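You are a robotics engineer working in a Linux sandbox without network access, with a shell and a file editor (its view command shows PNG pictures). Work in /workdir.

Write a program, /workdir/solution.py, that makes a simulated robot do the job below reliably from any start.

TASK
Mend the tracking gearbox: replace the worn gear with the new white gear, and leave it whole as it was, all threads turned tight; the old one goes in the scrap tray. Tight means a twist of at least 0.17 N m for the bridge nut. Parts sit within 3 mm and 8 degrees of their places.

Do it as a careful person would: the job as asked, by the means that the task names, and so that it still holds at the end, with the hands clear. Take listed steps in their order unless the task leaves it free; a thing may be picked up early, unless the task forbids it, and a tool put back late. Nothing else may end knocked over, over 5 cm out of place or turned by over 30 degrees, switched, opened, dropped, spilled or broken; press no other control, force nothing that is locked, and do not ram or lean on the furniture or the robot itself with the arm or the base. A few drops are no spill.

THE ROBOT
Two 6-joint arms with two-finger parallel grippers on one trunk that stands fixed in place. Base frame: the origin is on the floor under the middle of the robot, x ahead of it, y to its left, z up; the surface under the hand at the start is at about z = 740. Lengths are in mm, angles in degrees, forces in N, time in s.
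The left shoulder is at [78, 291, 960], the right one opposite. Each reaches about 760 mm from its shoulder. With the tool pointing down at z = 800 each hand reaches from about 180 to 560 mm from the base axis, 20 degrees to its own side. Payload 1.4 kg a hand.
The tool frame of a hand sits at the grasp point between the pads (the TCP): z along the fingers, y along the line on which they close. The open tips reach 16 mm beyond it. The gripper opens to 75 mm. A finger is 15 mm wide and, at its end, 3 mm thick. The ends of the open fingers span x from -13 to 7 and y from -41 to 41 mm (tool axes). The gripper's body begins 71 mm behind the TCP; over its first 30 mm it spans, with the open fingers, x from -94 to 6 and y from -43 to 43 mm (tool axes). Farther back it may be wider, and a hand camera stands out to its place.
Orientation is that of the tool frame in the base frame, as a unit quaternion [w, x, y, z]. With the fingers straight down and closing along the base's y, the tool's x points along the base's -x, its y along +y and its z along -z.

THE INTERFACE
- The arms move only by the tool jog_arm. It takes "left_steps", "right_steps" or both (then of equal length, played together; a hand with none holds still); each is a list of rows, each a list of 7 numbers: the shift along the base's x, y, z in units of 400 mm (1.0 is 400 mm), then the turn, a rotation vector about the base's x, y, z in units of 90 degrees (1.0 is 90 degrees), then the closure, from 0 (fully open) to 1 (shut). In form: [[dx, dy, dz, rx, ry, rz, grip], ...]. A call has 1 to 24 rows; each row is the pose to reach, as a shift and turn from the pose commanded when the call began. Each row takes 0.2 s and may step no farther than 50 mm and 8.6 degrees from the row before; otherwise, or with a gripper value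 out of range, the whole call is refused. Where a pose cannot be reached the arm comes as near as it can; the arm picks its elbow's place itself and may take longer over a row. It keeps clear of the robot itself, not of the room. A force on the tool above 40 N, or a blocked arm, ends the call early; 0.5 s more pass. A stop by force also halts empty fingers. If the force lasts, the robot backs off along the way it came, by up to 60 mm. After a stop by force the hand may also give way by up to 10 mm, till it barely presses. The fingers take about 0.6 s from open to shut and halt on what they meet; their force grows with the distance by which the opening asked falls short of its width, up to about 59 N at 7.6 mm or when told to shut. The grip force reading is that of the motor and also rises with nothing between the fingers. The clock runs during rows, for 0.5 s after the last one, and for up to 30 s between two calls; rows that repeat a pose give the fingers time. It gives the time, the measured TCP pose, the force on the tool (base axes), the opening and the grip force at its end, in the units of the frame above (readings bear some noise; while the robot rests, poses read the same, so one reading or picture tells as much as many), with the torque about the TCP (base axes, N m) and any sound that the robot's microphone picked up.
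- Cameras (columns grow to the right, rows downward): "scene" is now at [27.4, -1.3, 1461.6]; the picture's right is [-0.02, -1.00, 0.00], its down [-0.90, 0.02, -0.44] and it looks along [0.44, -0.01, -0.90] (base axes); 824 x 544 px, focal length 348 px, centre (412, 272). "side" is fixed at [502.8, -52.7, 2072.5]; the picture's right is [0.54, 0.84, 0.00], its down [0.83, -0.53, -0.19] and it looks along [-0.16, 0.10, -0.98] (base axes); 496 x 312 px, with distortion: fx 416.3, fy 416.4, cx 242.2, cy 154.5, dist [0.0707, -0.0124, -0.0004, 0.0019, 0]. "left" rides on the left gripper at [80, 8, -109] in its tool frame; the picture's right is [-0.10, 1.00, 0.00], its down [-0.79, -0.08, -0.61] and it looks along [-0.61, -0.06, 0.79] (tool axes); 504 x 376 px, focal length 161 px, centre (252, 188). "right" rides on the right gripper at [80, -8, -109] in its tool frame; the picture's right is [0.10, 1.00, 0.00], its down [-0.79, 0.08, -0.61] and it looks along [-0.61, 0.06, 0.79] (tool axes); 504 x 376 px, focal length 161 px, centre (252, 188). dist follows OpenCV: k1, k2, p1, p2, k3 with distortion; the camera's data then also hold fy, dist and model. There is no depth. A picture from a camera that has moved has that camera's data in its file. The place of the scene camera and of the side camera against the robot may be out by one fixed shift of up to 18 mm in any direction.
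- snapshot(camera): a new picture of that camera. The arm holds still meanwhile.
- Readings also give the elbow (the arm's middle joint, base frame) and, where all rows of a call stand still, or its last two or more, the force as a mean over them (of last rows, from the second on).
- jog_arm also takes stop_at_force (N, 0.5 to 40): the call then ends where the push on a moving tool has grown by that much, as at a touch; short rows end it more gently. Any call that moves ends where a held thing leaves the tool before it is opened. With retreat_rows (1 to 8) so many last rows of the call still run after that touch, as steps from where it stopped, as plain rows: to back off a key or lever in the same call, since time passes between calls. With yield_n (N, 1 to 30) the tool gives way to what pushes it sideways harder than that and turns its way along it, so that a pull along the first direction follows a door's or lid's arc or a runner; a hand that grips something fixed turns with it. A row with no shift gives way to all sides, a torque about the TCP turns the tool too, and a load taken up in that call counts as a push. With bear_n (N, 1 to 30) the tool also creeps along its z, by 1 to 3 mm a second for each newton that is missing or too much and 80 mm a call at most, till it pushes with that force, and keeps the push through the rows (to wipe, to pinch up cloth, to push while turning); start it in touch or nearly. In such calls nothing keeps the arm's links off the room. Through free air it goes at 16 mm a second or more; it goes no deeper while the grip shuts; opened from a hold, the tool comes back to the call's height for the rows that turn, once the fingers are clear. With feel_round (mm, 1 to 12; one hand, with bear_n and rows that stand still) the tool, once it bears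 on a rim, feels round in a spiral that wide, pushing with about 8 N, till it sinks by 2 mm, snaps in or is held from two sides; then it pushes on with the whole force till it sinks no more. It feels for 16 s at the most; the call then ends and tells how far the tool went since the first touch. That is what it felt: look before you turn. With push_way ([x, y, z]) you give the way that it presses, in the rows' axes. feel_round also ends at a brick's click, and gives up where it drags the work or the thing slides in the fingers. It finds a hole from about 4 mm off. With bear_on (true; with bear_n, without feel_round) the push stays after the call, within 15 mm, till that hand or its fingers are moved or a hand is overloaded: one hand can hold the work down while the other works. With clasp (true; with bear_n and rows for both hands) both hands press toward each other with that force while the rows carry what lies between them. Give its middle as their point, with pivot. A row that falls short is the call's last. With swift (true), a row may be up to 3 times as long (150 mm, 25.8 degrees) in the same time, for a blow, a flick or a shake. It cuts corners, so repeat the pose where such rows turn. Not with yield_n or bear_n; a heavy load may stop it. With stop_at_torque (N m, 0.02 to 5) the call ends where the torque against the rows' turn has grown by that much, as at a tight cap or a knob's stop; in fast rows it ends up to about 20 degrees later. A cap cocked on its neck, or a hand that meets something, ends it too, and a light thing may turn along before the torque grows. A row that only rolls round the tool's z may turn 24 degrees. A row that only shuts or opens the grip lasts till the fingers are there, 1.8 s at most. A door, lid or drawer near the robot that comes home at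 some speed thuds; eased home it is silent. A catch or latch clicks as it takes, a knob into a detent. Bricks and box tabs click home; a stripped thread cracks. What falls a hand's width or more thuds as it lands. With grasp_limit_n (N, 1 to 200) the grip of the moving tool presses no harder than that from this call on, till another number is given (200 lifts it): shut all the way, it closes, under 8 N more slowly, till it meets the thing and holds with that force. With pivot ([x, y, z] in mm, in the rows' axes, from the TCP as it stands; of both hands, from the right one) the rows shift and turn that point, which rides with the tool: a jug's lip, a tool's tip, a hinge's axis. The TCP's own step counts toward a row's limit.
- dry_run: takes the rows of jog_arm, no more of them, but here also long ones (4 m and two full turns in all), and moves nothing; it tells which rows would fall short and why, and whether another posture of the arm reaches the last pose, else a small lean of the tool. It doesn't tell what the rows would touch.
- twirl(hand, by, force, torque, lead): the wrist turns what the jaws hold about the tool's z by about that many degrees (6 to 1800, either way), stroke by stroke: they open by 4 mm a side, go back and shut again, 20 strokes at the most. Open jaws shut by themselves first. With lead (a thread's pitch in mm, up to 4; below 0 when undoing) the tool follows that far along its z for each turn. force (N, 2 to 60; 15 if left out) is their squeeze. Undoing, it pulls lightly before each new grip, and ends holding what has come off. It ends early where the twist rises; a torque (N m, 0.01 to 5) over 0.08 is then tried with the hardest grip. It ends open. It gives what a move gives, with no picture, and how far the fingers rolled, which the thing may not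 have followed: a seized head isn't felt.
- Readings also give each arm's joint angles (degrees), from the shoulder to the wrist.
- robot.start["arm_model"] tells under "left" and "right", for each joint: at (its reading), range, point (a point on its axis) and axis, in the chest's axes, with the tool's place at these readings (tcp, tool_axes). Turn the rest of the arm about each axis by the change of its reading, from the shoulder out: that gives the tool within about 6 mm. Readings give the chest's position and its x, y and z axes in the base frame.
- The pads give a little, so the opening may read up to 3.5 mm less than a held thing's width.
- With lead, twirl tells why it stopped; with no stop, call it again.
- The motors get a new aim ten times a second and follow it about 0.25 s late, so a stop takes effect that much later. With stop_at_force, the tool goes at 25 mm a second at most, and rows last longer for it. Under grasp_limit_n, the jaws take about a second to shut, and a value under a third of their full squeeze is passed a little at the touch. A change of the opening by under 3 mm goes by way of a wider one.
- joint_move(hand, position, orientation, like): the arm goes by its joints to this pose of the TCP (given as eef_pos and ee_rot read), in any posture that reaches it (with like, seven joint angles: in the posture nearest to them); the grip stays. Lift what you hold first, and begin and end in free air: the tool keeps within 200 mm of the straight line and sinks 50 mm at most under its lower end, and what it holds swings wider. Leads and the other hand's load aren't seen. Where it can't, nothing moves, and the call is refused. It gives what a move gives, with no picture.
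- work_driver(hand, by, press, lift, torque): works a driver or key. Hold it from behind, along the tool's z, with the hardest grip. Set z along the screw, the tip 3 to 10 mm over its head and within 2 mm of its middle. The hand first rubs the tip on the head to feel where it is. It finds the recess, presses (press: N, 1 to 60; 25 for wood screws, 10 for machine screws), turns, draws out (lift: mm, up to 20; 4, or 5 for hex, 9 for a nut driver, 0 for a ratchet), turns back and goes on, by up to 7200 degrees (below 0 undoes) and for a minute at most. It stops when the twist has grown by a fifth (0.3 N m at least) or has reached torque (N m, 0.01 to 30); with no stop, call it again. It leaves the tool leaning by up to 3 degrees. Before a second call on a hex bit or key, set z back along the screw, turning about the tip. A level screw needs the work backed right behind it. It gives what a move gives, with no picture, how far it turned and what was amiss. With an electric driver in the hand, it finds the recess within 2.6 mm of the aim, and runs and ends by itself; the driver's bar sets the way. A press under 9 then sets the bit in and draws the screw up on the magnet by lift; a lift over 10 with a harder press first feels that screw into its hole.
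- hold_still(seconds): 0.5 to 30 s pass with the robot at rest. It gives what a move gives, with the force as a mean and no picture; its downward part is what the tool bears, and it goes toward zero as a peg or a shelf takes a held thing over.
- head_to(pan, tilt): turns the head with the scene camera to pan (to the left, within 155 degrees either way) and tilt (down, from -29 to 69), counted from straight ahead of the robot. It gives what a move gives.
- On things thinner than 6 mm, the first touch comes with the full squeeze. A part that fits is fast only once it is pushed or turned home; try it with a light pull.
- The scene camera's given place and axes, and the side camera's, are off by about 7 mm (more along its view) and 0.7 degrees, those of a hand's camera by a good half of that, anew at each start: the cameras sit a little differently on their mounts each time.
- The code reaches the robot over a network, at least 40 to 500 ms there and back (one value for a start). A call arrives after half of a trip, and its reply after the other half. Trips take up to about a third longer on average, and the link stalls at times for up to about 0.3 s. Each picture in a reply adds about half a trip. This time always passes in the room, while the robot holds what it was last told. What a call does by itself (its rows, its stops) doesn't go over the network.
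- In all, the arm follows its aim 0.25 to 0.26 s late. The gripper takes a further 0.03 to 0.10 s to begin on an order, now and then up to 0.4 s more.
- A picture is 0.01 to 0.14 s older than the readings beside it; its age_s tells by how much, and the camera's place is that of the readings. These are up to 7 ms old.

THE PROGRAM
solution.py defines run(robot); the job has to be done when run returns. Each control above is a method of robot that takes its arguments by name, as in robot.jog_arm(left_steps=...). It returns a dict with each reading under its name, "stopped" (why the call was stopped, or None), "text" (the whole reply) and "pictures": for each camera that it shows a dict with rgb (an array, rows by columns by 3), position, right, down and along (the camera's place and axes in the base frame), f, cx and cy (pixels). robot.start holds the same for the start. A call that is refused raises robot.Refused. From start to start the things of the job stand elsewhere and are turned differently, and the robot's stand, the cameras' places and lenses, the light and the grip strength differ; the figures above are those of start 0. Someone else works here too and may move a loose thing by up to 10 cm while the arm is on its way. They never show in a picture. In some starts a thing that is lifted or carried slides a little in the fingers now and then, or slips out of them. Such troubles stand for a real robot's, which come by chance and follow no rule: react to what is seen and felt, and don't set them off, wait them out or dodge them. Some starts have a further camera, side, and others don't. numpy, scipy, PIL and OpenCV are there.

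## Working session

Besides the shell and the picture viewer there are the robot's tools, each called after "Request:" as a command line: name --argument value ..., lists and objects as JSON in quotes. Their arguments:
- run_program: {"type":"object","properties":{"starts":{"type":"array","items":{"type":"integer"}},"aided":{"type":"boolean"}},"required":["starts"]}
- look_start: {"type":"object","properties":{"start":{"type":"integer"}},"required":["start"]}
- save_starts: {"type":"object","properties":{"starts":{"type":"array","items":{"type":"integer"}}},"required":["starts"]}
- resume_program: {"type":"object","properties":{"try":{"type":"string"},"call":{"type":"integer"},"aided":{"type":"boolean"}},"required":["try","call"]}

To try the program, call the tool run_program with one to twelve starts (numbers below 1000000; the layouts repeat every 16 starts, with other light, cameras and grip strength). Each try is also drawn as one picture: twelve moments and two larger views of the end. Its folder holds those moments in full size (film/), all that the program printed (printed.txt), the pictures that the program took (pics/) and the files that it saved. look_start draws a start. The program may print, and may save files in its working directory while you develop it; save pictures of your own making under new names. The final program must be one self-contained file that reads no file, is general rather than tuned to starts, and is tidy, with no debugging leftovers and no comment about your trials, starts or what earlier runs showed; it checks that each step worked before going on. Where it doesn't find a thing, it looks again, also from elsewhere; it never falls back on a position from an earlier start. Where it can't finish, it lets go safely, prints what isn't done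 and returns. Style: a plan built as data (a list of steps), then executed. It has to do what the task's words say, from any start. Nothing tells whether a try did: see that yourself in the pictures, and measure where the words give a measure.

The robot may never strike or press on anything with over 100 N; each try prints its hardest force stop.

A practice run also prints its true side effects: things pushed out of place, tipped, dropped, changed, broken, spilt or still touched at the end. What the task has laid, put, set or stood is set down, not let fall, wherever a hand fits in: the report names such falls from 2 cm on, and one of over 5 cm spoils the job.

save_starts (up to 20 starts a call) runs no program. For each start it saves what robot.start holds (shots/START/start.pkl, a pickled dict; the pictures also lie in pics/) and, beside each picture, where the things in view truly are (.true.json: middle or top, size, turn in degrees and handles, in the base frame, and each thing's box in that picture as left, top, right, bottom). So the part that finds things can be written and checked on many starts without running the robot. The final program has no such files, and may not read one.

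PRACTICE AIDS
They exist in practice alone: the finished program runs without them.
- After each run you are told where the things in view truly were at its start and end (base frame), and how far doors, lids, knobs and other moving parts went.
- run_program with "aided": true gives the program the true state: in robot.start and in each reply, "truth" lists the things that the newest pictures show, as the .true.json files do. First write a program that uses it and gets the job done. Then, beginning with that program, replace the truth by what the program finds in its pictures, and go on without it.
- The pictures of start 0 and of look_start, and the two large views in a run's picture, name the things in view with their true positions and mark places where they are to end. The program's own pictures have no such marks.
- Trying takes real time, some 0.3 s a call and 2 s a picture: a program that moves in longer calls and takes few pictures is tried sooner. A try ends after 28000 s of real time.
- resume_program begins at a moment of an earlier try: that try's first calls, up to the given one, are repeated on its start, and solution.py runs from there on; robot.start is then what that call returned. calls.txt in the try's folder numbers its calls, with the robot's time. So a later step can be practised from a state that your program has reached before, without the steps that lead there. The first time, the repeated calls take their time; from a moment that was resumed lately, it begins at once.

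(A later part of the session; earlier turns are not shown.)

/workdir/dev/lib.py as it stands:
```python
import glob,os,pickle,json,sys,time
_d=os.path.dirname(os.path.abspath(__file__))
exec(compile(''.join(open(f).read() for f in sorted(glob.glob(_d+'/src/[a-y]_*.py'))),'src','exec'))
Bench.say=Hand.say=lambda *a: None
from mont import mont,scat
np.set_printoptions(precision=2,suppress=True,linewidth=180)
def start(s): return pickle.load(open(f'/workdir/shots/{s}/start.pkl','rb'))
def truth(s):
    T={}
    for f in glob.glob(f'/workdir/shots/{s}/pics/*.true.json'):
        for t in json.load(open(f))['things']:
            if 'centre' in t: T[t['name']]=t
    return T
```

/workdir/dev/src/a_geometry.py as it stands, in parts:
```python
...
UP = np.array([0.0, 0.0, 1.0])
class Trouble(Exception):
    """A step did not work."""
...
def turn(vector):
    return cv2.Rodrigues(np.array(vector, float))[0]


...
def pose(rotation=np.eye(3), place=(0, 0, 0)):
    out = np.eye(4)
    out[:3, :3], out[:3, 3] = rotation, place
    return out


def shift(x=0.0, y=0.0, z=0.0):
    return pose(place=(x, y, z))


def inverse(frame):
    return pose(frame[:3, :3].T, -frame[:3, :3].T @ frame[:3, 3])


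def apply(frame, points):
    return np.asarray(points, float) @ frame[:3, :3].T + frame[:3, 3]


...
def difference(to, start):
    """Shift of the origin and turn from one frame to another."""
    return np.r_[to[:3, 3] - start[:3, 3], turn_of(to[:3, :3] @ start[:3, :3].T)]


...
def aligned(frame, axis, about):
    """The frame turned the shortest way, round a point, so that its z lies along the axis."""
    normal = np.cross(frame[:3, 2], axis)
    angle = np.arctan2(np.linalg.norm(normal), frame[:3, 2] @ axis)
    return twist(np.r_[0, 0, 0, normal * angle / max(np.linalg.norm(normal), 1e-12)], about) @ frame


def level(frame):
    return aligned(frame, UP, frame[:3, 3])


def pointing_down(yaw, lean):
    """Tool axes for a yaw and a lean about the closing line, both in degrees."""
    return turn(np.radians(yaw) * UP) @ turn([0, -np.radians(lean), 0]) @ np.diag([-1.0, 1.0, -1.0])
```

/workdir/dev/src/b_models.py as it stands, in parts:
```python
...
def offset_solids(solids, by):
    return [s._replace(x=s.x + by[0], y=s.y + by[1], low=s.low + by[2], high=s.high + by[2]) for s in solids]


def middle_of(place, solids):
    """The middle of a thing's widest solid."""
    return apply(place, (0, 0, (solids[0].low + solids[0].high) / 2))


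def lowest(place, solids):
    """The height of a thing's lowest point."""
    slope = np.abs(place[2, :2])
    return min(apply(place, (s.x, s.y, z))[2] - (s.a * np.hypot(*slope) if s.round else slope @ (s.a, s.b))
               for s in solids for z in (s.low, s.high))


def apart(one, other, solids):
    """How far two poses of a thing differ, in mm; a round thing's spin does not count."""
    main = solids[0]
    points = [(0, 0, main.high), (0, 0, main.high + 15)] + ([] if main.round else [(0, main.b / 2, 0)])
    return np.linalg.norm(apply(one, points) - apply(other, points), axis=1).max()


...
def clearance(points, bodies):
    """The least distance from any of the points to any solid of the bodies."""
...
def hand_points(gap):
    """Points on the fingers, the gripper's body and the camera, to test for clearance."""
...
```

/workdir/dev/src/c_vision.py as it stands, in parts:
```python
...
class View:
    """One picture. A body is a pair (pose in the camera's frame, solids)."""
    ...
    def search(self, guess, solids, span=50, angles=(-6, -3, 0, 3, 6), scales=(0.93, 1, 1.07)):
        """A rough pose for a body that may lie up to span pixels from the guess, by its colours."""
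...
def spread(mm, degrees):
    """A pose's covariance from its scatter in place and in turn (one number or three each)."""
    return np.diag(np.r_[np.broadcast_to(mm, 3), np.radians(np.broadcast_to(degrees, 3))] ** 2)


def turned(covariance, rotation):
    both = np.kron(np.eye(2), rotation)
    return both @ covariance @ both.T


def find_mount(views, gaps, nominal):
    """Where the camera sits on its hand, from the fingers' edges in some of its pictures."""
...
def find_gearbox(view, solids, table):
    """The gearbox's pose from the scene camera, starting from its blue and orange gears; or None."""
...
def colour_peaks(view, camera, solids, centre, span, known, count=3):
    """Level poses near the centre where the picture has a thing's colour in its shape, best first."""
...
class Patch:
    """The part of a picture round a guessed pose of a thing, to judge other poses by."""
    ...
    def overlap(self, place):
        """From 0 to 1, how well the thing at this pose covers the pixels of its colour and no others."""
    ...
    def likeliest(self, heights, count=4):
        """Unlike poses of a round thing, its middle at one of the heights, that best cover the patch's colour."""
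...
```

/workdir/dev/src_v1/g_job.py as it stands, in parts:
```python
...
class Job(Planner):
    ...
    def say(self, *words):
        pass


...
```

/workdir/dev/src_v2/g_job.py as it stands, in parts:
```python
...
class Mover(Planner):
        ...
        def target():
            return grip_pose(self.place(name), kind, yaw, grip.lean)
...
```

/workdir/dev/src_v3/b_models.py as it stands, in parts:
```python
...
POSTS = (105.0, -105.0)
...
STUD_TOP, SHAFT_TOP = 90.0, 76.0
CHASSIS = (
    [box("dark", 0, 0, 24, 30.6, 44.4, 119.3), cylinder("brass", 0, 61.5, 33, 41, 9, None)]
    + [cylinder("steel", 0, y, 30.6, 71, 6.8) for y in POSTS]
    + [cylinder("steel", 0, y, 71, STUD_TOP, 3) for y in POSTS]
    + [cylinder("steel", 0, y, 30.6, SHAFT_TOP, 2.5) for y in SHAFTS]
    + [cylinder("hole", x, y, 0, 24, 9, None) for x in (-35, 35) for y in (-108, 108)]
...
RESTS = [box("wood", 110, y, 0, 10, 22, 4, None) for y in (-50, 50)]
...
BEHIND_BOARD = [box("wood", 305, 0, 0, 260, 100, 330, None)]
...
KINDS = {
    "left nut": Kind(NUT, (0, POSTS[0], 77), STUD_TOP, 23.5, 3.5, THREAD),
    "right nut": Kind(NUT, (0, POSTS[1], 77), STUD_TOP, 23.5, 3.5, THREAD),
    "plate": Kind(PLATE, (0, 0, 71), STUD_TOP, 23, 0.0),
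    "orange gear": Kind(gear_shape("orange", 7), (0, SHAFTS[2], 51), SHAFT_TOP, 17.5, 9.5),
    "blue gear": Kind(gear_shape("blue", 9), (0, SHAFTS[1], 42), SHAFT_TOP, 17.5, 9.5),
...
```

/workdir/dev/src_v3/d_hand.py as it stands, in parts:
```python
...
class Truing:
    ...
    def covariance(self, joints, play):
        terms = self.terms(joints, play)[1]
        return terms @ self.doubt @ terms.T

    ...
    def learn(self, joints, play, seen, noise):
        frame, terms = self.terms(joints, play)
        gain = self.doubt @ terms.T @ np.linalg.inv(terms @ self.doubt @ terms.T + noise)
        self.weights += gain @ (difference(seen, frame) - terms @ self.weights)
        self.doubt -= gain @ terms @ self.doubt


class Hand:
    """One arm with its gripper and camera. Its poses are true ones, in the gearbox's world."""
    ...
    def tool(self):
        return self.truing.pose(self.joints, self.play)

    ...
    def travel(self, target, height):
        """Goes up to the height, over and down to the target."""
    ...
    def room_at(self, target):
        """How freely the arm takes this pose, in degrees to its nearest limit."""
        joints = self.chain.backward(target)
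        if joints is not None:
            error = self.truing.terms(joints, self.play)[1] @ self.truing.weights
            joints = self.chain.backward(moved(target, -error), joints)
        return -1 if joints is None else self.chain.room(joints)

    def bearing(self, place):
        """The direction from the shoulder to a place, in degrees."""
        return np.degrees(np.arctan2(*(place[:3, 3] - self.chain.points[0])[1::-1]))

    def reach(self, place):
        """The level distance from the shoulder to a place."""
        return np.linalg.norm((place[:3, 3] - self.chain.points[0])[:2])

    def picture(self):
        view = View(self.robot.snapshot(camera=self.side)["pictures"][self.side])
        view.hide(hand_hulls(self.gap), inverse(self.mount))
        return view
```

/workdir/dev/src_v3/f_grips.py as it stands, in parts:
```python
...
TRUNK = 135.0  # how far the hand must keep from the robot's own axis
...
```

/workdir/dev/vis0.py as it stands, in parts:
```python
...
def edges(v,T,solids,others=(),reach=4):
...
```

View /workdir/pics/z.png

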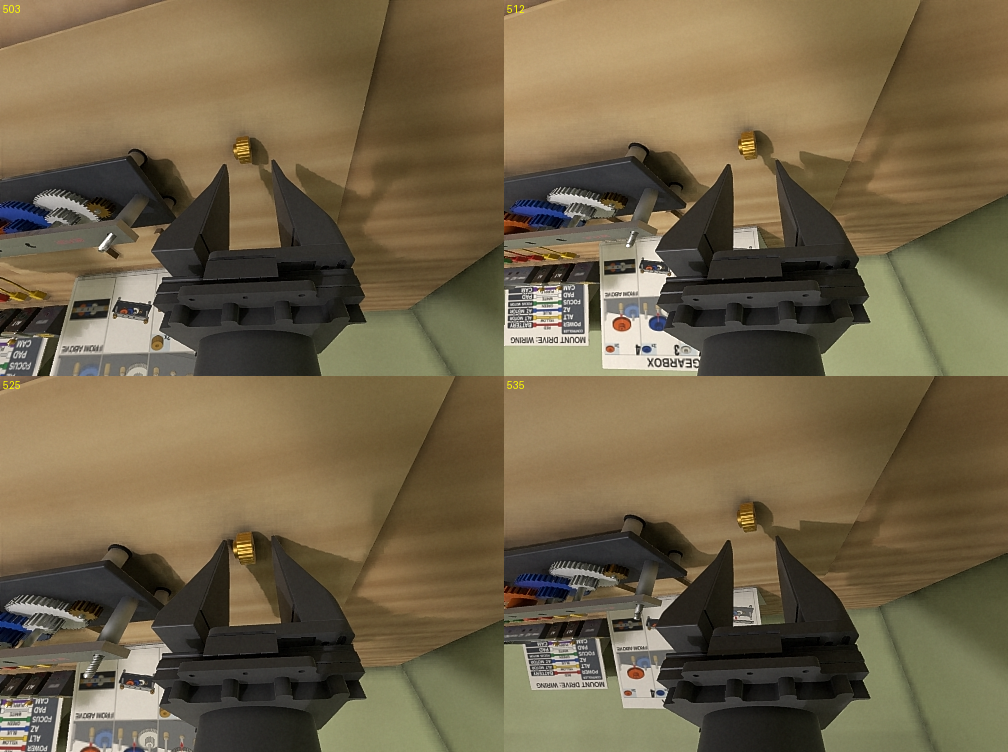

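```bash
cd /workdir/dev; cat exp/body.py; head -c 2500 ../runs/014_start12/printed.txt; ls ../runs/014_start12; cat t24.py; grep -c "" ../runs/013_start25/trace.txt; sed -n 55,130p ../runs/013_start25/trace.txt | cut -c1-190
```

```text
def run(robot):
    rng = np.random.default_rng(start_number()); out = []
    hands = [Hand(robot, s) for s in ("left", "right")]
    for h in hands: h.travel(pose(pointing_down(0, 10), (240, 305 * h.sign, 980)), h.tool[2, 3])
    n = 0
    while n < 350:
        h = hands[n % 2]
        p = np.array([rng.uniform(200, 330), rng.uniform(-300, 300), rng.uniform(755, 800)])
        T = pose(place=p); yaw = h.bearing(T) + rng.uniform(-95, 95); lean = rng.uniform(-40, 46)
        T = pose(pointing_down(yaw, lean), p); j = h.chain.backward(T)
        if j is None or h.chain.room(j) < 6: continue
        if np.hypot(*apply(T, hand_points(37)).T[:2]).min() > 230 and rng.random() < .9: continue
        rows = [[*(difference(F, h.command) / np.repeat([400, np.pi / 2], 3)), 0.5] for F in (shift(z=140) @ T, T)]
        try: r = robot.dry_run(**{h.side + "_steps": rows})
        except robot.Refused as e: r = {"text": "refused " + str(e)}
        out.append((h.side, T, j, r["text"])); n += 1
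    pickle.dump(out, open("body.pkl", "wb"))
    print(Counter("body" in o[3] for o in out))
Counter({False: 223, True: 127})
body.pkl
calls.txt
film
film.png
pics
printed.txt
solution.py
from lib import *
D=sum((pickle.load(open(f'/workdir/runs/014_start{s}/body.pkl','rb')) for s in (12,28)),[])
D=[d for d in D if 'at its end' not in d[3]]
bad=np.array(['body' in d[3] for d in D])
x=np.array([apply(d[1],np.vstack([hand_points(37),(-44,0,-166)]))[:,0].min() for d in D])
print(np.percentile(x[bad],[50,90,97,99,100]))
507
  91 confirm right nut True 0.73 R gap 37.2 Fz -2 Mz 0.00 | true [ -82 -161    7] yaw 47 tilt 0 err [-0.5  0.5  0.3] mytilt 0.0
MARK 1 undo the right nut and lay it aside: call 91, sim 156 s, real 254 s
  96 true  453 0.87 [ 8.   2.3 10.9 -1.2 -1.3  2.6] L gap 74.9 Fz 1 Mz -0.04 | chassis moved [1. 0. 0.] yaw 0 tilt 0
  99 true  422 0.93 [-1.3  2.1  0.2  0.3  0.7 -0. ] L gap 74.9 Fz 0 Mz 0.02 | chassis moved [1. 0. 0.] yaw 0 tilt 0
  103 true  399 0.89 [-0.3 -1.9  0.4 -0.1 -0.  -0.2] L gap 74.9 Fz -2 Mz -0.04 | chassis moved [1. 0. 0.] yaw 0 tilt 0
  107 true  448 0.88 [-0.2  0.2  0.2  0.1 -0.3  0.2] L gap 38.0 Fz 1 Mz 0.03 | chassis moved [1. 0. 0.] yaw 0 tilt 0
  107 reach left nut [  0.8   0.5 -34.4  -0.   -0.    0.1] L gap 38.0 Fz 1 Mz 0.03 | true [ -1 105  84] yaw -90 tilt 0 err [1.  0.  0.4] mytilt 0.0
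  110 true  423 0.94 [-0.2 -0.8  0.6  0.1  0.1 -0.1] L gap 38.0 Fz 0 Mz 0.01 | chassis moved [1. 0. 0.] yaw 0 tilt 0
  110 reach left nut [ 0.4  0.6 -1.2 -0.1 -0.1 -0. ] L gap 38.0 Fz 0 Mz 0.01 | true [ -1 105  84] yaw -90 tilt 0 err [1.  0.  0.4] mytilt 0.0
  114 true  245 0.95 [ 0.   0.3  0.6  0.2 -0.1  0.4] L gap 38.0 Fz -1 Mz -0.01 | chassis moved [1. 0. 0.] yaw 0 tilt 0
  114 on pin left nut 0.85 [-0.1 -0.   0.  -0.  -0.  -0. ] L gap 38.0 Fz -1 Mz -0.01 | true [ -1 105  84] yaw -90 tilt 0 err [1.  0.  0.4] mytilt 0.0
  118 true  153 0.77 [ 0.2  0.6  0.1  0.   0.1 -0.3] L gap 38.0 Fz -1 Mz 0.05 | chassis moved [1. 0. 0.] yaw 0 tilt 0
  118 on pin left nut 0.78 [ 0.1  0.  -0.1 -0.   0.   0. ] L gap 38.0 Fz -1 Mz 0.05 | true [ -1 105  84] yaw -90 tilt 0 err [1.  0.  0.4] mytilt 0.0
  119 stroke left nut 0.56 True L gap 23.9 Fz -0 Mz -0.05 | true [  0 105  85] yaw 110 tilt 0 err [-0.  0. -0.] mytilt 0.0
  123 true  159 0.81 [ 0.3  1.2  0.5 -0.  -0.1 -0.1] L gap 37.7 Fz 0 Mz 0.00 | chassis moved [1. 0. 0.] yaw 0 tilt 0
  123 on pin left nut 0.87 [ 0.1 -0.   0.5 -0.   0.  -0. ] L gap 37.7 Fz 0 Mz 0.00 | true [ -1 105  85] yaw 110 tilt 0 err [ 1.  0. -0.] mytilt 0.0
  124 stroke left nut 1.11 True L gap 23.4 Fz 0 Mz -0.04 | true [ -1 105  86] yaw -51 tilt 0 err [ 1.   0.  -0.5] mytilt 0.0
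  128 true  157 0.81 [ 0.   0.3  0.6 -0.1 -0.1  0.1] L gap 37.4 Fz -0 Mz 0.02 | chassis moved [1. 0. 0.] yaw 0 tilt 0
  128 on pin left nut 0.92 [ 0.1  0.   1.   0.   0.  -0. ] L gap 37.4 Fz -0 Mz 0.02 | true [ -1 105  86] yaw -51 tilt 0 err [ 1.   0.  -0.5] mytilt 0.0
  129 stroke left nut 1.67 True L gap 23.4 Fz -0 Mz -0.03 | true [  0 105  86] yaw 149 tilt 0 err [-0.   0.   0.1] mytilt 0.0
  132 true  168 0.84 [-0.  -0.2  0.2 -0.1 -0.  -0. ] L gap 37.4 Fz -1 Mz 0.00 | chassis moved [1. 0. 0.] yaw 0 tilt 0
  132 on pin left nut 0.94 [ 0.1  0.   1.7 -0.   0.   0. ] L gap 37.4 Fz -1 Mz 0.00 | true [ -1 105  86] yaw 149 tilt 0 err [1.  0.  0.1] mytilt 0.0
  133 stroke left nut 2.22 True L gap 23.7 Fz -1 Mz -0.08 | true [  0 105  87] yaw -11 tilt 0 err [-0.   0.  -0.4] mytilt 0.0
  137 true  159 0.81 [-0.   0.4  0.2 -0.1 -0.2 -0.1] L gap 37.7 Fz 0 Mz 0.03 | chassis moved [1. 0. 0.] yaw 0 tilt 0
  137 on pin left nut 0.91 [ 0.   0.   2.3 -0.   0.  -0. ] L gap 37.7 Fz 0 Mz 0.03 | true [ -1 105  87] yaw -11 tilt 0 err [ 1.   0.  -0.4] mytilt 0.0
  138 stroke left nut 2.78 True L gap 23.4 Fz 0 Mz -0.04 | true [ -1 105  87] yaw -172 tilt 0 err [1.  0.  0.2] mytilt 0.0
  142 true  172 0.88 [ 0.1  0.6  0.   0.3 -0.1 -0. ] L gap 37.4 Fz 0 Mz 0.00 | chassis moved [1. 0. 0.] yaw 0 tilt 0
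  142 on pin left nut 0.99 [ 0.   0.   2.8 -0.  -0.   0. ] L gap 37.4 Fz 0 Mz 0.00 | true [ -1 105  87] yaw -172 tilt 0 err [1.  0.  0.2] mytilt 0.0
  143 stroke left nut 3.33 True L gap 23.7 Fz -1 Mz -0.10 | true [  0 105  88] yaw 28 tilt 0 err [-0.   0.  -0.3] mytilt 0.0
  146 true  172 0.87 [ 0.4  0.2  0.5 -0.2 -0.2  0.1] L gap 37.7 Fz -1 Mz 0.02 | chassis moved [1. 0. 0.] yaw 0 tilt 0
  146 on pin left nut 1.0 [ 0.1 -0.   3.3  0.  -0.   0. ] L gap 37.7 Fz -1 Mz 0.02 | true [ -1 105  88] yaw 28 tilt 0 err [ 1.   0.  -0.3] mytilt 0.0
  147 stroke left nut 3.89 True L gap 23.9 Fz -0 Mz -0.09 | true [  0 105  89] yaw -132 tilt 0 err [-0.   0.  -0.7] mytilt 0.0
  151 true  172 0.88 [-0.   0.1  0.7 -0.  -0.1 -0.1] L gap 37.7 Fz -0 Mz 0.02 | chassis moved [1. 0. 0.] yaw 0 tilt 0
  151 on pin left nut 1.0 [ 0.   0.   3.9 -0.   0.   0. ] L gap 37.7 Fz -0 Mz 0.02 | true [ -1 105  88] yaw -132 tilt 0 err [1.  0.  0.3] mytilt 0.0
  152 stroke left nut 4.45 True L gap 23.4 Fz 1 Mz -0.09 | true [ -1 105  89] yaw 67 tilt 0 err [ 1.   0.  -0.2] mytilt 0.0
  156 true  158 0.82 [-0.4 -0.6  0.2 -0.1  0.2  0.1] L gap 37.2 Fz -1 Mz 0.00 | chassis moved [1. 0. 0.] yaw 0 tilt 0
  156 on pin left nut 1.0 [ 0.1  0.   4.4 -0.   0.   0. ] L gap 37.2 Fz -1 Mz 0.00 | true [ -1 105  89] yaw 69 tilt 0 err [ 1.   0.  -0.2] mytilt 0.0
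  157 stroke left nut 5.0 True L gap 23.4 Fz -0 Mz -0.05 | true [  0 105  90] yaw -90 tilt 1 err [-0.   0.  -0.6] mytilt 0.0
  160 true  156 0.78 [ 0.4  0.4  0.4 -0.1 -0.1 -0. ] L gap 37.4 Fz -1 Mz 0.02 | chassis moved [1. 0. 0.] yaw 0 tilt 0
  160 on pin left nut 0.85 [ 0.1 -0.   4.9  0.   0.   0. ] L gap 37.4 Fz -1 Mz 0.02 | true [  0 105  89] yaw -90 tilt 0 err [-0.   0.   0.4] mytilt 0.0
  161 stroke left nut 5.56 True L gap 23.9 Fz -0 Mz -0.07 | true [ -1 105  90] yaw 110 tilt 1 err [ 1.  0. -0.] mytilt 0.0
  164 true  163 0.84 [ 0.2  0.9  0.8 -0.1 -0.1  0.1] L gap 37.7 Fz -0 Mz 0.04 | chassis moved [1. 0. 0.] yaw 0 tilt 0
  164 on pin left nut 1.0 [ 0.1 -0.   5.5  0.   0.   0. ] L gap 37.7 Fz -0 Mz 0.04 | true [  0 105  90] yaw 110 tilt 0 err [-0.  0. -0.] mytilt 0.0
  165 stroke left nut 6.11 True L gap 23.4 Fz 1 Mz -0.04 | true [  0 104  91] yaw -52 tilt 1 err [-0.   1.  -0.6] mytilt 0.0
  168 true  168 0.84 [ 0.1 -0.1  0.4 -0.3  0.  -0.1] L gap 37.2 Fz -1 Mz 0.03 | chassis moved [1. 0. 0.] yaw 0 tilt 0
  168 on pin left nut 1.0 [ 0.  -0.   6.1  0.   0.   0. ] L gap 37.2 Fz -1 Mz 0.03 | true [ -1 105  90] yaw -52 tilt 0 err [1.  0.  0.4] mytilt 0.0
  169 stroke left nut 6.39 True L gap 23.7 Fz -0 Mz -0.07 | true [  0 104  91] yaw 48 tilt 1 err [-0.   1.  -0.6] mytilt 0.0
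  170 pull left nut 10.64 L gap 23.7 Fz -2 Mz -0.02 | true [  1 105 101] yaw 48 tilt 1 err [-0.8 -1.3  0. ] mytilt 0.7
  173 hold left nut 0.51 [-0.7 -0.  -0.1 -0.  -0.   0. ] 0.51 [-0.2 -0.  -1.  -0.   0.1  0. ] L gap 23.4 Fz -2 Mz -0.01 | true [  1 104 127] yaw 48 tilt 2 err [-1.  -0.8  0.2] mytilt 1.0
  173 true  434 0.9 [-1.9  1.4 -1.2 -0.2 -1.1  0.4] L gap 23.4 Fz -2 Mz -0.01 | chassis moved [1. 0. 0.] yaw 0 tilt 0
  176 hold left nut 0.58 [-0.9 -0.  -0.1 -0.   0.   0. ] 0.58 [-0.8 -0.  -0.3 -0.   0.5  0. ] L gap 23.4 Fz 2 Mz 0.04 | true [-21 199  40] yaw 61 tilt 1 err [-0.6  1.5 -1.1] mytilt 0.3
  176 true  247 0.85 [ 1.7 -0.8 -0.4 -0.2 -0.4 -0.2] L gap 23.4 Fz 2 Mz 0.04 | chassis moved [1. 0. 0.] yaw 0 tilt 0
  177 down left nut -0.89 L gap 23.4 Fz 1 Mz 0.00 | true [-23 200   8] yaw 61 tilt 1 err [ 1.5 -0.1 -1.5] mytilt 0.3
  181 true  394 0.91 [-0.5  0.5 -0.6 -0.3 -0.5  0.1] L gap 37.4 Fz -2 Mz -0.02 | chassis moved [1. 0. 0.] yaw 0 tilt 0
  181 confirm left nut True 0.73 L gap 37.4 Fz -2 Mz -0.02 | true [-24 200   7] yaw 61 tilt 0 err [0.9 0.5 0.3] mytilt 0.0
MARK 2 undo the left nut and lay it aside: call 181, sim 307 s, real 501 s
  184 true  350 0.98 [-0.2 -0.6 -1.  -0.2 -0.7  0.3] L gap 37.4 Fz 2 Mz 0.00 | chassis moved [1. 0. 0.] yaw 0 tilt 0
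  184 reach plate [ -1.6   2.3 -35.3   0.1   0.7  -0. ] L gap 37.4 Fz 2 Mz 0.00 | true [ 1  0 74] yaw -90 tilt 0 err [-1. -0.  0.] mytilt 0.0
  188 home [-0.3  0.8 -1.4  0.1  0.2 -0. ]
  189 true  303 0.97 [ 0.1 -0.3 -0.8 -0.1 -0.3  0.1] L gap 37.4 Fz 0 Mz -0.02 | chassis moved [1. 0. 0.] yaw 0 tilt 0
  189 reach plate [ 0.2 -0.7  2.  -0.1 -0.  -0. ] L gap 37.4 Fz 0 Mz -0.02 | true [ 1  0 74] yaw -90 tilt 0 err [-1. -0.  0.] mytilt 0.0
  191 slide plate 14.0 11.27 [-0.2  1.2 -2.7  0.   0.2  0.1] L gap 23.1 Fz -2 Mz -0.01 | true [ 0  0 85] yaw -90 tilt 1 err [-0.5  1.2  0.3] mytilt 0.1
  192 slide plate 28.0 26.3 [ 0.2  0.  -1.7  0.2  0.1 -0. ] L gap 23.1 Fz -2 Mz -0.05 | true [ 1 -1 99] yaw -90 tilt 0 err [-1.1  1.1  1.3] mytilt 0.2
  195 hold plate 0.99 [-0.6 -0.  -0.1  0.   0.1  0. ] 0.99 [-0.6 -0.  -0.2  0.   0.1  0. ] L gap 23.1 Fz -2 Mz -0.02 | true [  1  -1 126] yaw -90 tilt 1 err [-1.3  1.2  0.9] mytilt 0.4
  195 true  146 1.0 [ 0.1  0.  -0.4  0.3 -0.  -0.3] L gap 23.1 Fz -2 Mz -0.02 | chassis moved [1. 0. 0.] yaw 0 tilt 0
  198 hold plate 0.97 [-0.6  0.  -0.1 -0.   0.  -0. ] 0.97 [-0.7  0.  -0.1 -0.   0.   0. ] L gap 23.1 Fz 1 Mz 0.02 | true [-83  59  34] yaw -90 tilt 0 err [0.3 0.5 0.7] mytilt 0.2
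  198 true  174 0.83 [-0.9  0.5  0.3 -0.3  0.5 -0. ] L gap 23.1 Fz 1 Mz 0.02 | chassis moved [1. 0. 0.] yaw 0 tilt 0
  199 down plate 3.17 L gap 23.1 Fz 6 Mz -0.03 | true [-83  59   6] yaw -90 tilt 0 err [0.7 1.5 0.2] mytilt 0.1
  203 true  251 0.89 [-0.1 -1.6  0.2  0.1  0.4  0.3] L gap 37.2 Fz -1 Mz 0.04 | chassis moved [1. 0. 0.] yaw 0 tilt 0
  203 flipped plate 0.82 L gap 37.2 Fz -1 Mz 0.04 | true [-83  59   3] yaw -90 tilt 0 err [ 0.7  1.5 -0. ] mytilt 0.0
  203 confirm plate True 1.0 L gap 37.2 Fz -1 Mz 0.04 | true [-83  59   3] yaw -90 tilt 0 err [0.3 0.6 0.3] mytilt 0.0
MARK 3 take the plate off: call 203, sim 339 s, real 543 s
  206 true  238 0.9 [ 1.7  0.3 -0.2  0.   0.3 -0.1] L gap 31.2 Fz 1 Mz 0.01 | chassis moved [1. 0. 0.] yaw 0 tilt 0
  206 reach orange gear [ -2.7   0.3 -39.7  -0.1   0.6   0.2] L gap 31.2 Fz 1 Mz 0.01 | true [  0 -51  60] yaw -86 tilt 0 err [ 0. -0.  0.] mytilt 0.0
  210 home [ 0.5 -0.1  1.2 -0.1  0.  -0.1]
  211 true  204 0.96 [ 0.6  0.4 -0.1  0.1  0.4 -0. ] L gap 31.2 Fz 1 Mz 0.00 | chassis moved [1. 0. 0.] yaw 0 tilt 0
```

```bash
cd /workdir/dev; cat > src/e_bench.py <<'EOF'
# ---------------------------------------------------------------- knowing what is where

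class Bench:
    """What is known of the things on the board."""

    def __init__(self, robot):
        self.robot = robot
        self.hands = [Hand(robot, side) for side in ("left", "right")]
        self.table = 740.0
        self.board = self.gearbox = None
        self.scene_error = None  # takes the scene camera's given pose to its true one
        self.seated = {name: 0.0 for name in KINDS if name not in ("white gear", "tray")}  # height over the seat
        self.lying = {}          # poses of the loose things
        self.hints = {}          # places at which to seek a thing that is lost
        self.hand = None         # the working hand, which alone is out over the board
        self.held = None         # name of the part in that hand
        self.hold = None         # its pose in the tool's frame
        self.taken = None        # the same as expected from gripping it
        self.grip = None         # the grip last tried
        self.snags = Counter()   # how often each grip has failed in the present step
        self.trued = set()       # the hands whose cameras have been measured

    def seat(self, name, height=0.0):
        return self.gearbox @ shift(*KINDS[name].seat) @ shift(z=height)

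    def place(self, name):
        """Where a thing is; None if that is not known."""
        if name in self.seated:
            return self.seat(name, np.clip(self.seated[name], 0, KINDS[name].lands or None))
        return self.hand.tool @ self.hold if name == self.held else self.lying.get(name)

    def forget(self, name):
        if self.place(name) is not None:
            self.hints[name] = [self.place(name)]
        self.seated.pop(name, None)
        self.lying.pop(name, None)
        if self.held == name:
            self.held = None

    def assembly(self, without=()):
        """The chassis with the parts that sit on it; the gears, having play, do not lend their edges."""
        solids = CHASSIS + RESTS
        for name in sorted(set(self.seated) - set(without)):
            part = offset_solids(KINDS[name].solids, (inverse(self.gearbox) @ self.place(name))[:3, 3])
            solids = solids + [s._replace(edges=None) if "gear" in name else s for s in part]
        return solids

    def loose(self, without=()):
        return [(place, KINDS[name].solids) for name, place in self.lying.items() if name not in without]

    def obstacles(self, without=()):
        return [(self.gearbox, self.assembly(without))] + self.loose(without)

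    def inside_board(self, points):
        """How far inside the board's rim the outermost of the points lies."""
        local = apply(inverse(self.board), np.atleast_2d(points))[:, :2]
        return ((BOARD.a, BOARD.b) - np.abs(local - (BOARD.x, BOARD.y))).min()

    def in_tray(self, place):
        return "tray" in self.lying and np.abs((inverse(self.lying["tray"]) @ place)[:2, 3]).max() < 30

    def supports(self, name):
        """All that a thing could lie on."""
        return self.obstacles([name] if name != "tray" else KINDS) + [(self.board, [BOARD, TABLE])]

    def gap_round(self, name, place):
        """How far a thing at this pose is from touching anything; below 0 where it would be inside something."""
        return clearance(apply(place, skin(KINDS[name].solids)), self.supports(name))

    def rested(self, name, place):
        """The pose close to this one in which a thing lies flat or on its side, on even ground; or None."""
        solids, axis = KINDS[name].solids, place[:3, 2]
        middle = middle_of(place, solids)
        rest = aligned(place, axis * ((0, 0, 1) if abs(axis[2]) > 0.7 else (1, 1, 0)), middle)
        drops = [drop_from(middle + (x, y, 10), self.supports(name)) for x in (-6, 6) for y in (-6, 6)]
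        if max(drops) - min(drops) < 1:
            rest[2, 3] += middle[2] + 10 - min(drops) - lowest(rest, solids)
            if apart(rest, place, solids) < 12 and self.gap_round(name, rest) > -3:
                return rest
        return None

    @property
    def safe_height(self):
        return self.board[2, 3] + STUD_TOP + 50

    def unsettle(self, mm=0.6, degrees=0.25):
        """The gearbox stands loose, so each touch may have moved it a little."""
        for hand in self.hands:
            hand.truing.unsettle(mm, degrees)


class Watcher(Bench):
    """Keeps that knowledge true with the hand cameras."""

    def look(self, at_gearbox=False):
        """Takes a hand picture; trues the arm on the gearbox and checks the held part in it."""
        view = self.hand.picture()
        if self.held:
            self.check_hold(view)
        if not self.true_up(view, 0.42 if at_gearbox else 0.6) and at_gearbox:
            self.unsettle(4, 1.5)
            if not self.true_up(view, 0.5, wide=True):
                raise Trouble("the gearbox is not where it was")
        return view

    def true_up(self, view, least_share, wide=False):
        """Fits the gearbox to the view, which tells where the working hand truly is."""
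        hand = self.hand
        camera = hand.camera
        back = inverse(camera)
        others = [(back @ place, solids) for place, solids in self.loose()]
        if self.held:
            others.append((inverse(hand.mount) @ self.hold, KINDS[self.held].solids))
        guess, solids, centre = back @ self.gearbox, self.assembly(), inverse(hand.mount)[:3, 3]
        doubt = turned(4 * hand.truing.covariance(hand.joints, hand.play) + spread(1.5, 0.5), back[:3, :3])
        start = view.search(guess, solids) if wide else None
        fit = view.fit(guess, solids, others, centre, doubt, (8, 6, 4, 3, 2.5) if wide else (5, 3, 2.5), start)
        self.say("true", None, fit.matched, round(fit.share, 2), "wide" * wide, difference(self.gearbox @ inverse(fit.frame) @ inverse(hand.mount), hand.tool))
        if fit.matched < 60 or fit.share < least_share:
            return False
        seen = self.gearbox @ inverse(fit.frame) @ inverse(hand.mount)
        noise = np.linalg.inv(fit.information / 1.2 ** 2 + np.linalg.inv(spread(100, 30)))
        hand.truing.learn(hand.joints, hand.play, seen, turned(noise, camera[:3, :3]) + spread(0.1, 0.05))
        return True

    def fit_part(self, view, camera, name, guess, doubt, reaches=(5, 3, 2.5), least=12):
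        """Fits a part near a guessed pose, whose doubt is given in the world's axes.

        Gives its pose and the share of its edges that were found there, or 0 for fewer than least points.
        """
        back, solids = inverse(camera), KINDS[name].solids
        others = [(back @ place, body) for place, body in self.obstacles([name])]
        if self.held not in (None, name):
            others.append((back @ self.place(self.held), KINDS[self.held].solids))
        frame = back @ guess
        fit = view.fit(frame, solids, others, middle_of(frame, solids), turned(doubt, back[:3, :3]), reaches)
        return camera @ fit.frame, fit.share * (fit.matched >= least)

    def check_grip(self, name):
        width = self.grip.width(KINDS[name])
        if abs(self.hand.gap - width) > 3 + 0.05 * width:
            self.forget(name)
            raise Trouble(f"the {name} is not between the fingers")

    def check_hold(self, view):
        """Measures how the held part sits between the fingers, where it may also have slid."""
        hand = self.hand
        self.check_grip(self.held)
        guess = hand.tool @ self.taken
        (place, share), (slid, slid_share) = (
            self.fit_part(view, hand.camera, self.held, guess, turned(doubt, hand.tool[:3, :3]), reaches, least)
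            for doubt, reaches, least in ((spread((1.5, 0.25, 0.5), (0.3, 0.6, 0.4)), (5, 3, 2.5), 12),
                                          (spread((6, 0.25, 4), (0.3, 8, 0.4)), (10, 7, 5, 3, 2.5), 25)))
        self.say("hold", self.held, share, difference(inverse(hand.tool) @ place, self.taken), slid_share, difference(inverse(hand.tool) @ slid, self.taken))
        if slid_share > max(0.65, share + 0.25):
            self.hold = self.taken = inverse(hand.tool) @ slid
        elif share > 0.5:
            self.hold = inverse(hand.tool) @ place

    def height_on_pin(self, view, name, expected):
        """How high over its seat a hand picture shows a part; None if it does not show there."""
        place, share = self.fit_part(view, self.hand.camera, name, self.seat(name, expected), spread((0.4, 0.4, 4), 0.3))
        self.say("on pin", name, share, difference(place, self.seat(name)))
        return place[2, 3] - self.seat(name)[2, 3] if share > 0.55 else None

    def fit_lying(self, view, camera, name, guess):
        """Fits a loose thing near a guess; the plate is tried both ways round."""
        rest = self.rested(name, guess)
        doubt = spread((6, 6, 3), (12, 12, 8)) if rest is None else spread((6, 6, 0.7), (0.4, 0.4, 8))
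        place, share = self.fit_part(view, camera, name, guess if rest is None else rest, doubt, (7, 5, 3, 2.5))
        if name == "plate":
            other_way = self.fit_part(view, camera, name, place @ pose(turn(np.pi * UP)), doubt)
            if other_way[1] > share + 0.03:
                return other_way
        return place, share

    def confirm(self, view, camera, name, guess):
        """Takes a loose thing's pose from the view if the thing shows near the guess."""
        place, share = self.fit_lying(view, camera, name, guess)
        found = share > (0.52 if KINDS[name].solids[0].round else 0.8)
        if found:
            self.lying[name] = place
        self.say("confirm", name, found, share)
        return found

    def watch(self, name, view):
        """Checks in a hand picture that a loose thing lies where it did; gives by how many mm it is off."""
        before = self.lying[name]
        if not self.confirm(view, self.hand.camera, name, before):
            self.forget(name)
            raise Trouble(f"the {name} is not where it was")
        return apart(self.lying[name], before, KINDS[name].solids)


class Seeker(Watcher):
    """Finds the things at the start, and again when they have been moved or have fallen."""
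    LOOKOUTS = [(x, y) for y in (-190, 190, -60, 60) for x in (-70, 100)]
    HEIGHTS = np.array([8.0, 45.0, 85.0])  # on the board, on the chassis, on top of the gearbox

    def sightings(self, view, camera, name, centre=None, span=400):
        """Level poses, at the centre's height, where a view has a thing's colour in about its shape."""
        centre = apply(self.board, (BOARD.x, 0, 0)) if centre is None else centre
        places = colour_peaks(view, camera, KINDS[name].solids, centre, span, self.obstacles([name]), 6)
        return [place for place in places if self.inside_board(place[:3, 3]) > -130
                and clearance(place[None, :3, 3], [(self.board, BEHIND_BOARD)]) > 0][:3]

    def rest(self, hand):
        """Brings a hand back beside the board."""
        height = hand.tool[2, 3] if self.board is None else self.safe_height
        hand.travel(pose(pointing_down(0, 10), (240, 305 * hand.sign, self.table + 240)), height)
        if self.hand is hand and not self.held:
            self.hand = None

    def scene(self):
        return View(self.robot.snapshot(camera="scene")["pictures"]["scene"])

    def survey(self):
        """With both hands out of the way, finds the gearbox, the tray and the new gear."""
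        for hand in self.hands:
            self.rest(hand)
        self.gearbox = np.eye(4)
        for head in (None, (0, 54), (15, 60), (-15, 60)):
            if head:
                self.robot.head_to(pan=head[0], tilt=head[1])
            view = self.scene()
            fit = find_gearbox(view, self.assembly(), self.table)
            if fit:
                break
        else:
            raise Trouble("the gearbox was not found")
        self.board = self.gearbox = level(view.given @ fit.frame)
        self.scene_error = self.gearbox @ inverse(view.given @ fit.frame)
        for hand in self.hands:
            hand.truing.centre = self.gearbox[:3, 3]
        camera = self.scene_error @ view.given
        for name in ("tray", "white gear"):
            self.hints[name] = self.sightings(view, camera, name)
            if not any(self.confirm(view, camera, name, guess) for guess in self.hints[name]):
                self.locate(name)

    def review(self):
        """Takes the working hand out of the way; the scene camera finds the gearbox anew and hints at what is lost."""
        if self.hand:
            self.rest(self.hand)
        view = self.scene()
        camera = self.scene_error @ view.given
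        guess, solids = inverse(camera) @ self.gearbox, self.assembly()
        doubt = turned(spread((40, 40, 0.5), (0.2, 0.2, 15)), guess[:3, :3])
        others = [(inverse(camera) @ place, body) for place, body in self.loose()]
        fit = max((view.fit(guess, solids, others, guess[:3, 3], doubt, (5, 4, 3, 2.5, 2), start)
                   for start in (guess, view.search(guess, solids, 60, range(-16, 17, 4), (1,)))),
                  key=lambda fit: fit.matched)
        self.say("review", None, fit.matched, round(fit.share, 2), difference(camera @ fit.frame, self.gearbox))
        if fit.share > 0.55:
            if np.linalg.norm(difference(camera @ fit.frame, self.gearbox) * (1, 1, 0, 0, 0, POSTS[0])) > 15:
                self.gearbox = level(camera @ fit.frame)
                self.unsettle(4, 1.5)
            else:
                camera = self.gearbox @ inverse(fit.frame)
        for name in KINDS:
            if self.place(name) is None:
                self.hints[name] = self.hints.get(name, [])[:1] + self.sightings(view, camera, name)

    def hover(self, target):
        """Takes the working hand to a pose, or as near to it as the arm goes freely and clear of everything."""
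        hand = self.hand
        for _ in range(40):
            outward = target[:2, 3] - hand.chain.points[0, :2]
            points = apply(target, hand_points(hand.gap))
            if clearance(points, self.obstacles()) < (45 if self.held else 15):
                target[2, 3] += 10
            elif points[:, 0].min() < TRUNK or clearance(points, [(self.board, BEHIND_BOARD)]) < 15:
                target[0, 3] += 10 * np.sign(self.board[0, 3] - target[0, 3])
            elif hand.room_at(target) < 10:
                target[:2, 3] += 0.06 * outward * (330 / np.linalg.norm(outward) - 1)
        hand.travel(target, self.safe_height)

    def call_up(self, hand):
        """Makes this the working hand; the first time, it learns its camera and its arm."""
        if self.hand not in (None, hand):
            self.rest(self.hand)
        self.hand = hand
        if hand.side in self.trued:
            return
        seen = 0
        for ahead, aside, yaw, lean in ((-10, 50, -10, 12), (-30, 40, -55, 25), (-20, 80, 25, 20)):
            self.hover(pose(pointing_down(yaw * hand.sign, lean), apply(self.gearbox, (ahead, aside * hand.sign, 150))))
            view = hand.picture()
            if not seen:
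                hand.mount = find_mount([view], [hand.gap], hand.mount)[0]
            seen += self.true_up(view, 0.55, wide=True)
        if seen < 2:
            raise Trouble(f"the {hand.side} hand's camera did not find the gearbox")
        self.trued.add(hand.side)

    def peer_at(self, place, distance, aside=0):
        """Takes a picture of a place with the nearer hand, its fingers pointing there from that far off."""
        if not self.held:
            self.call_up(min(self.hands, key=lambda hand: abs(hand.reach(place) - 350) - 60 * (hand is self.hand)))
            self.hand.closure = 0.0
        hand = self.hand
        rotation = pointing_down(hand.bearing(place) + aside, np.clip((hand.reach(place) - 250) / 6, 10, 35))
        self.hover(pose(rotation, place[:3, 3] - distance * rotation[:, 2]))
        return self.look()

    def hunt(self, view, name, centre=None, span=400):
        """The pose of a thing in a hand picture, whichever way up it lies; None if it does not show."""
        camera, solids, options = self.hand.camera, KINDS[name].solids, [(1.1, None)]
        centre = apply(self.board, (BOARD.x, 0, 0)) if centre is None else centre
        heights = self.board[2, 3] + self.HEIGHTS
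        levels = [centre[2]] if name != "plate" else heights - self.HEIGHTS[0]
        for guess in sum((self.sightings(view, camera, name, np.r_[centre[:2], z], span) for z in levels), []):
            patch = Patch(view, camera, solids, guess, self.obstacles([name]))
            for start in patch.likeliest(heights) if solids[0].round else [guess]:
                free = self.fit_part(view, camera, name, start, spread(12, 15), (8, 5, 3, 2.5))[0]
                for near in (start, free):
                    place, share = self.fit_lying(view, camera, name, near)
                    if abs(self.gap_round(name, place)) < 6:
                        bonus = 0.1 * (self.rested(name, place) is not None)
                        options.append((patch.overlap(place) + share + bonus, place))
        self.say("hunt", name, view, camera, centre, span, options)
        return max(options, key=lambda option: option[0])[1]

    def find_on_pin(self, view, name, expected):
        """Notes that a part sits on its pin, about this high over its seat, if a hand picture shows so."""
        kind = KINDS[name]
        if kind.seat not in [None] + [KINDS[other].seat for other in self.seated]:
            height = self.height_on_pin(view, name, np.clip(expected, 0, kind.pin - kind.seat[2]))
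            if height is not None and height < kind.pin - kind.seat[2] - 2:
                self.seated[name] = max(height, 0) if height > kind.lands + 2.5 else np.clip(height, 0, kind.lands)
        return name in self.seated

    def seek_at(self, name, place):
        """Looks for a thing from above a place and, if it shows anywhere, again from close by."""
        view = self.peer_at(place @ shift() if place[2, 3] < self.safe_height - 40 else shift(*place[:2, 3], self.board[2, 3]), 150)
        place = self.seat(name) if self.find_on_pin(view, name, KINDS[name].lands / 2) else self.hunt(view, name)
        self.seated.pop(name, None)
        for aside in (0, 50, -50) if place is not None else ():
            view = self.peer_at(place, 45, aside)
            if self.find_on_pin(view, name, KINDS[name].lands / 2):
                return
            seen = self.hunt(view, name, place[:3, 3], 70)
            if seen is not None:
                if not self.find_on_pin(view, name, seen[2, 3] - self.gearbox[2, 3] - (KINDS[name].seat or (0, 0, 0))[2]):
                    self.lying[name] = seen
                return

    def locate(self, name):
        """Where a thing is; if that is not known, it is sought at the likely places, then all over the board."""
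        for place in self.hints.get(name, []) + [self.board @ shift(x, y) for x, y in self.LOOKOUTS]:
            if self.place(name) is None:
                self.seek_at(name, place)
        if self.place(name) is None:
            raise Trouble(f"the {name} was not found")
        return self.place(name)


EOF
```

```text
(no output)
```

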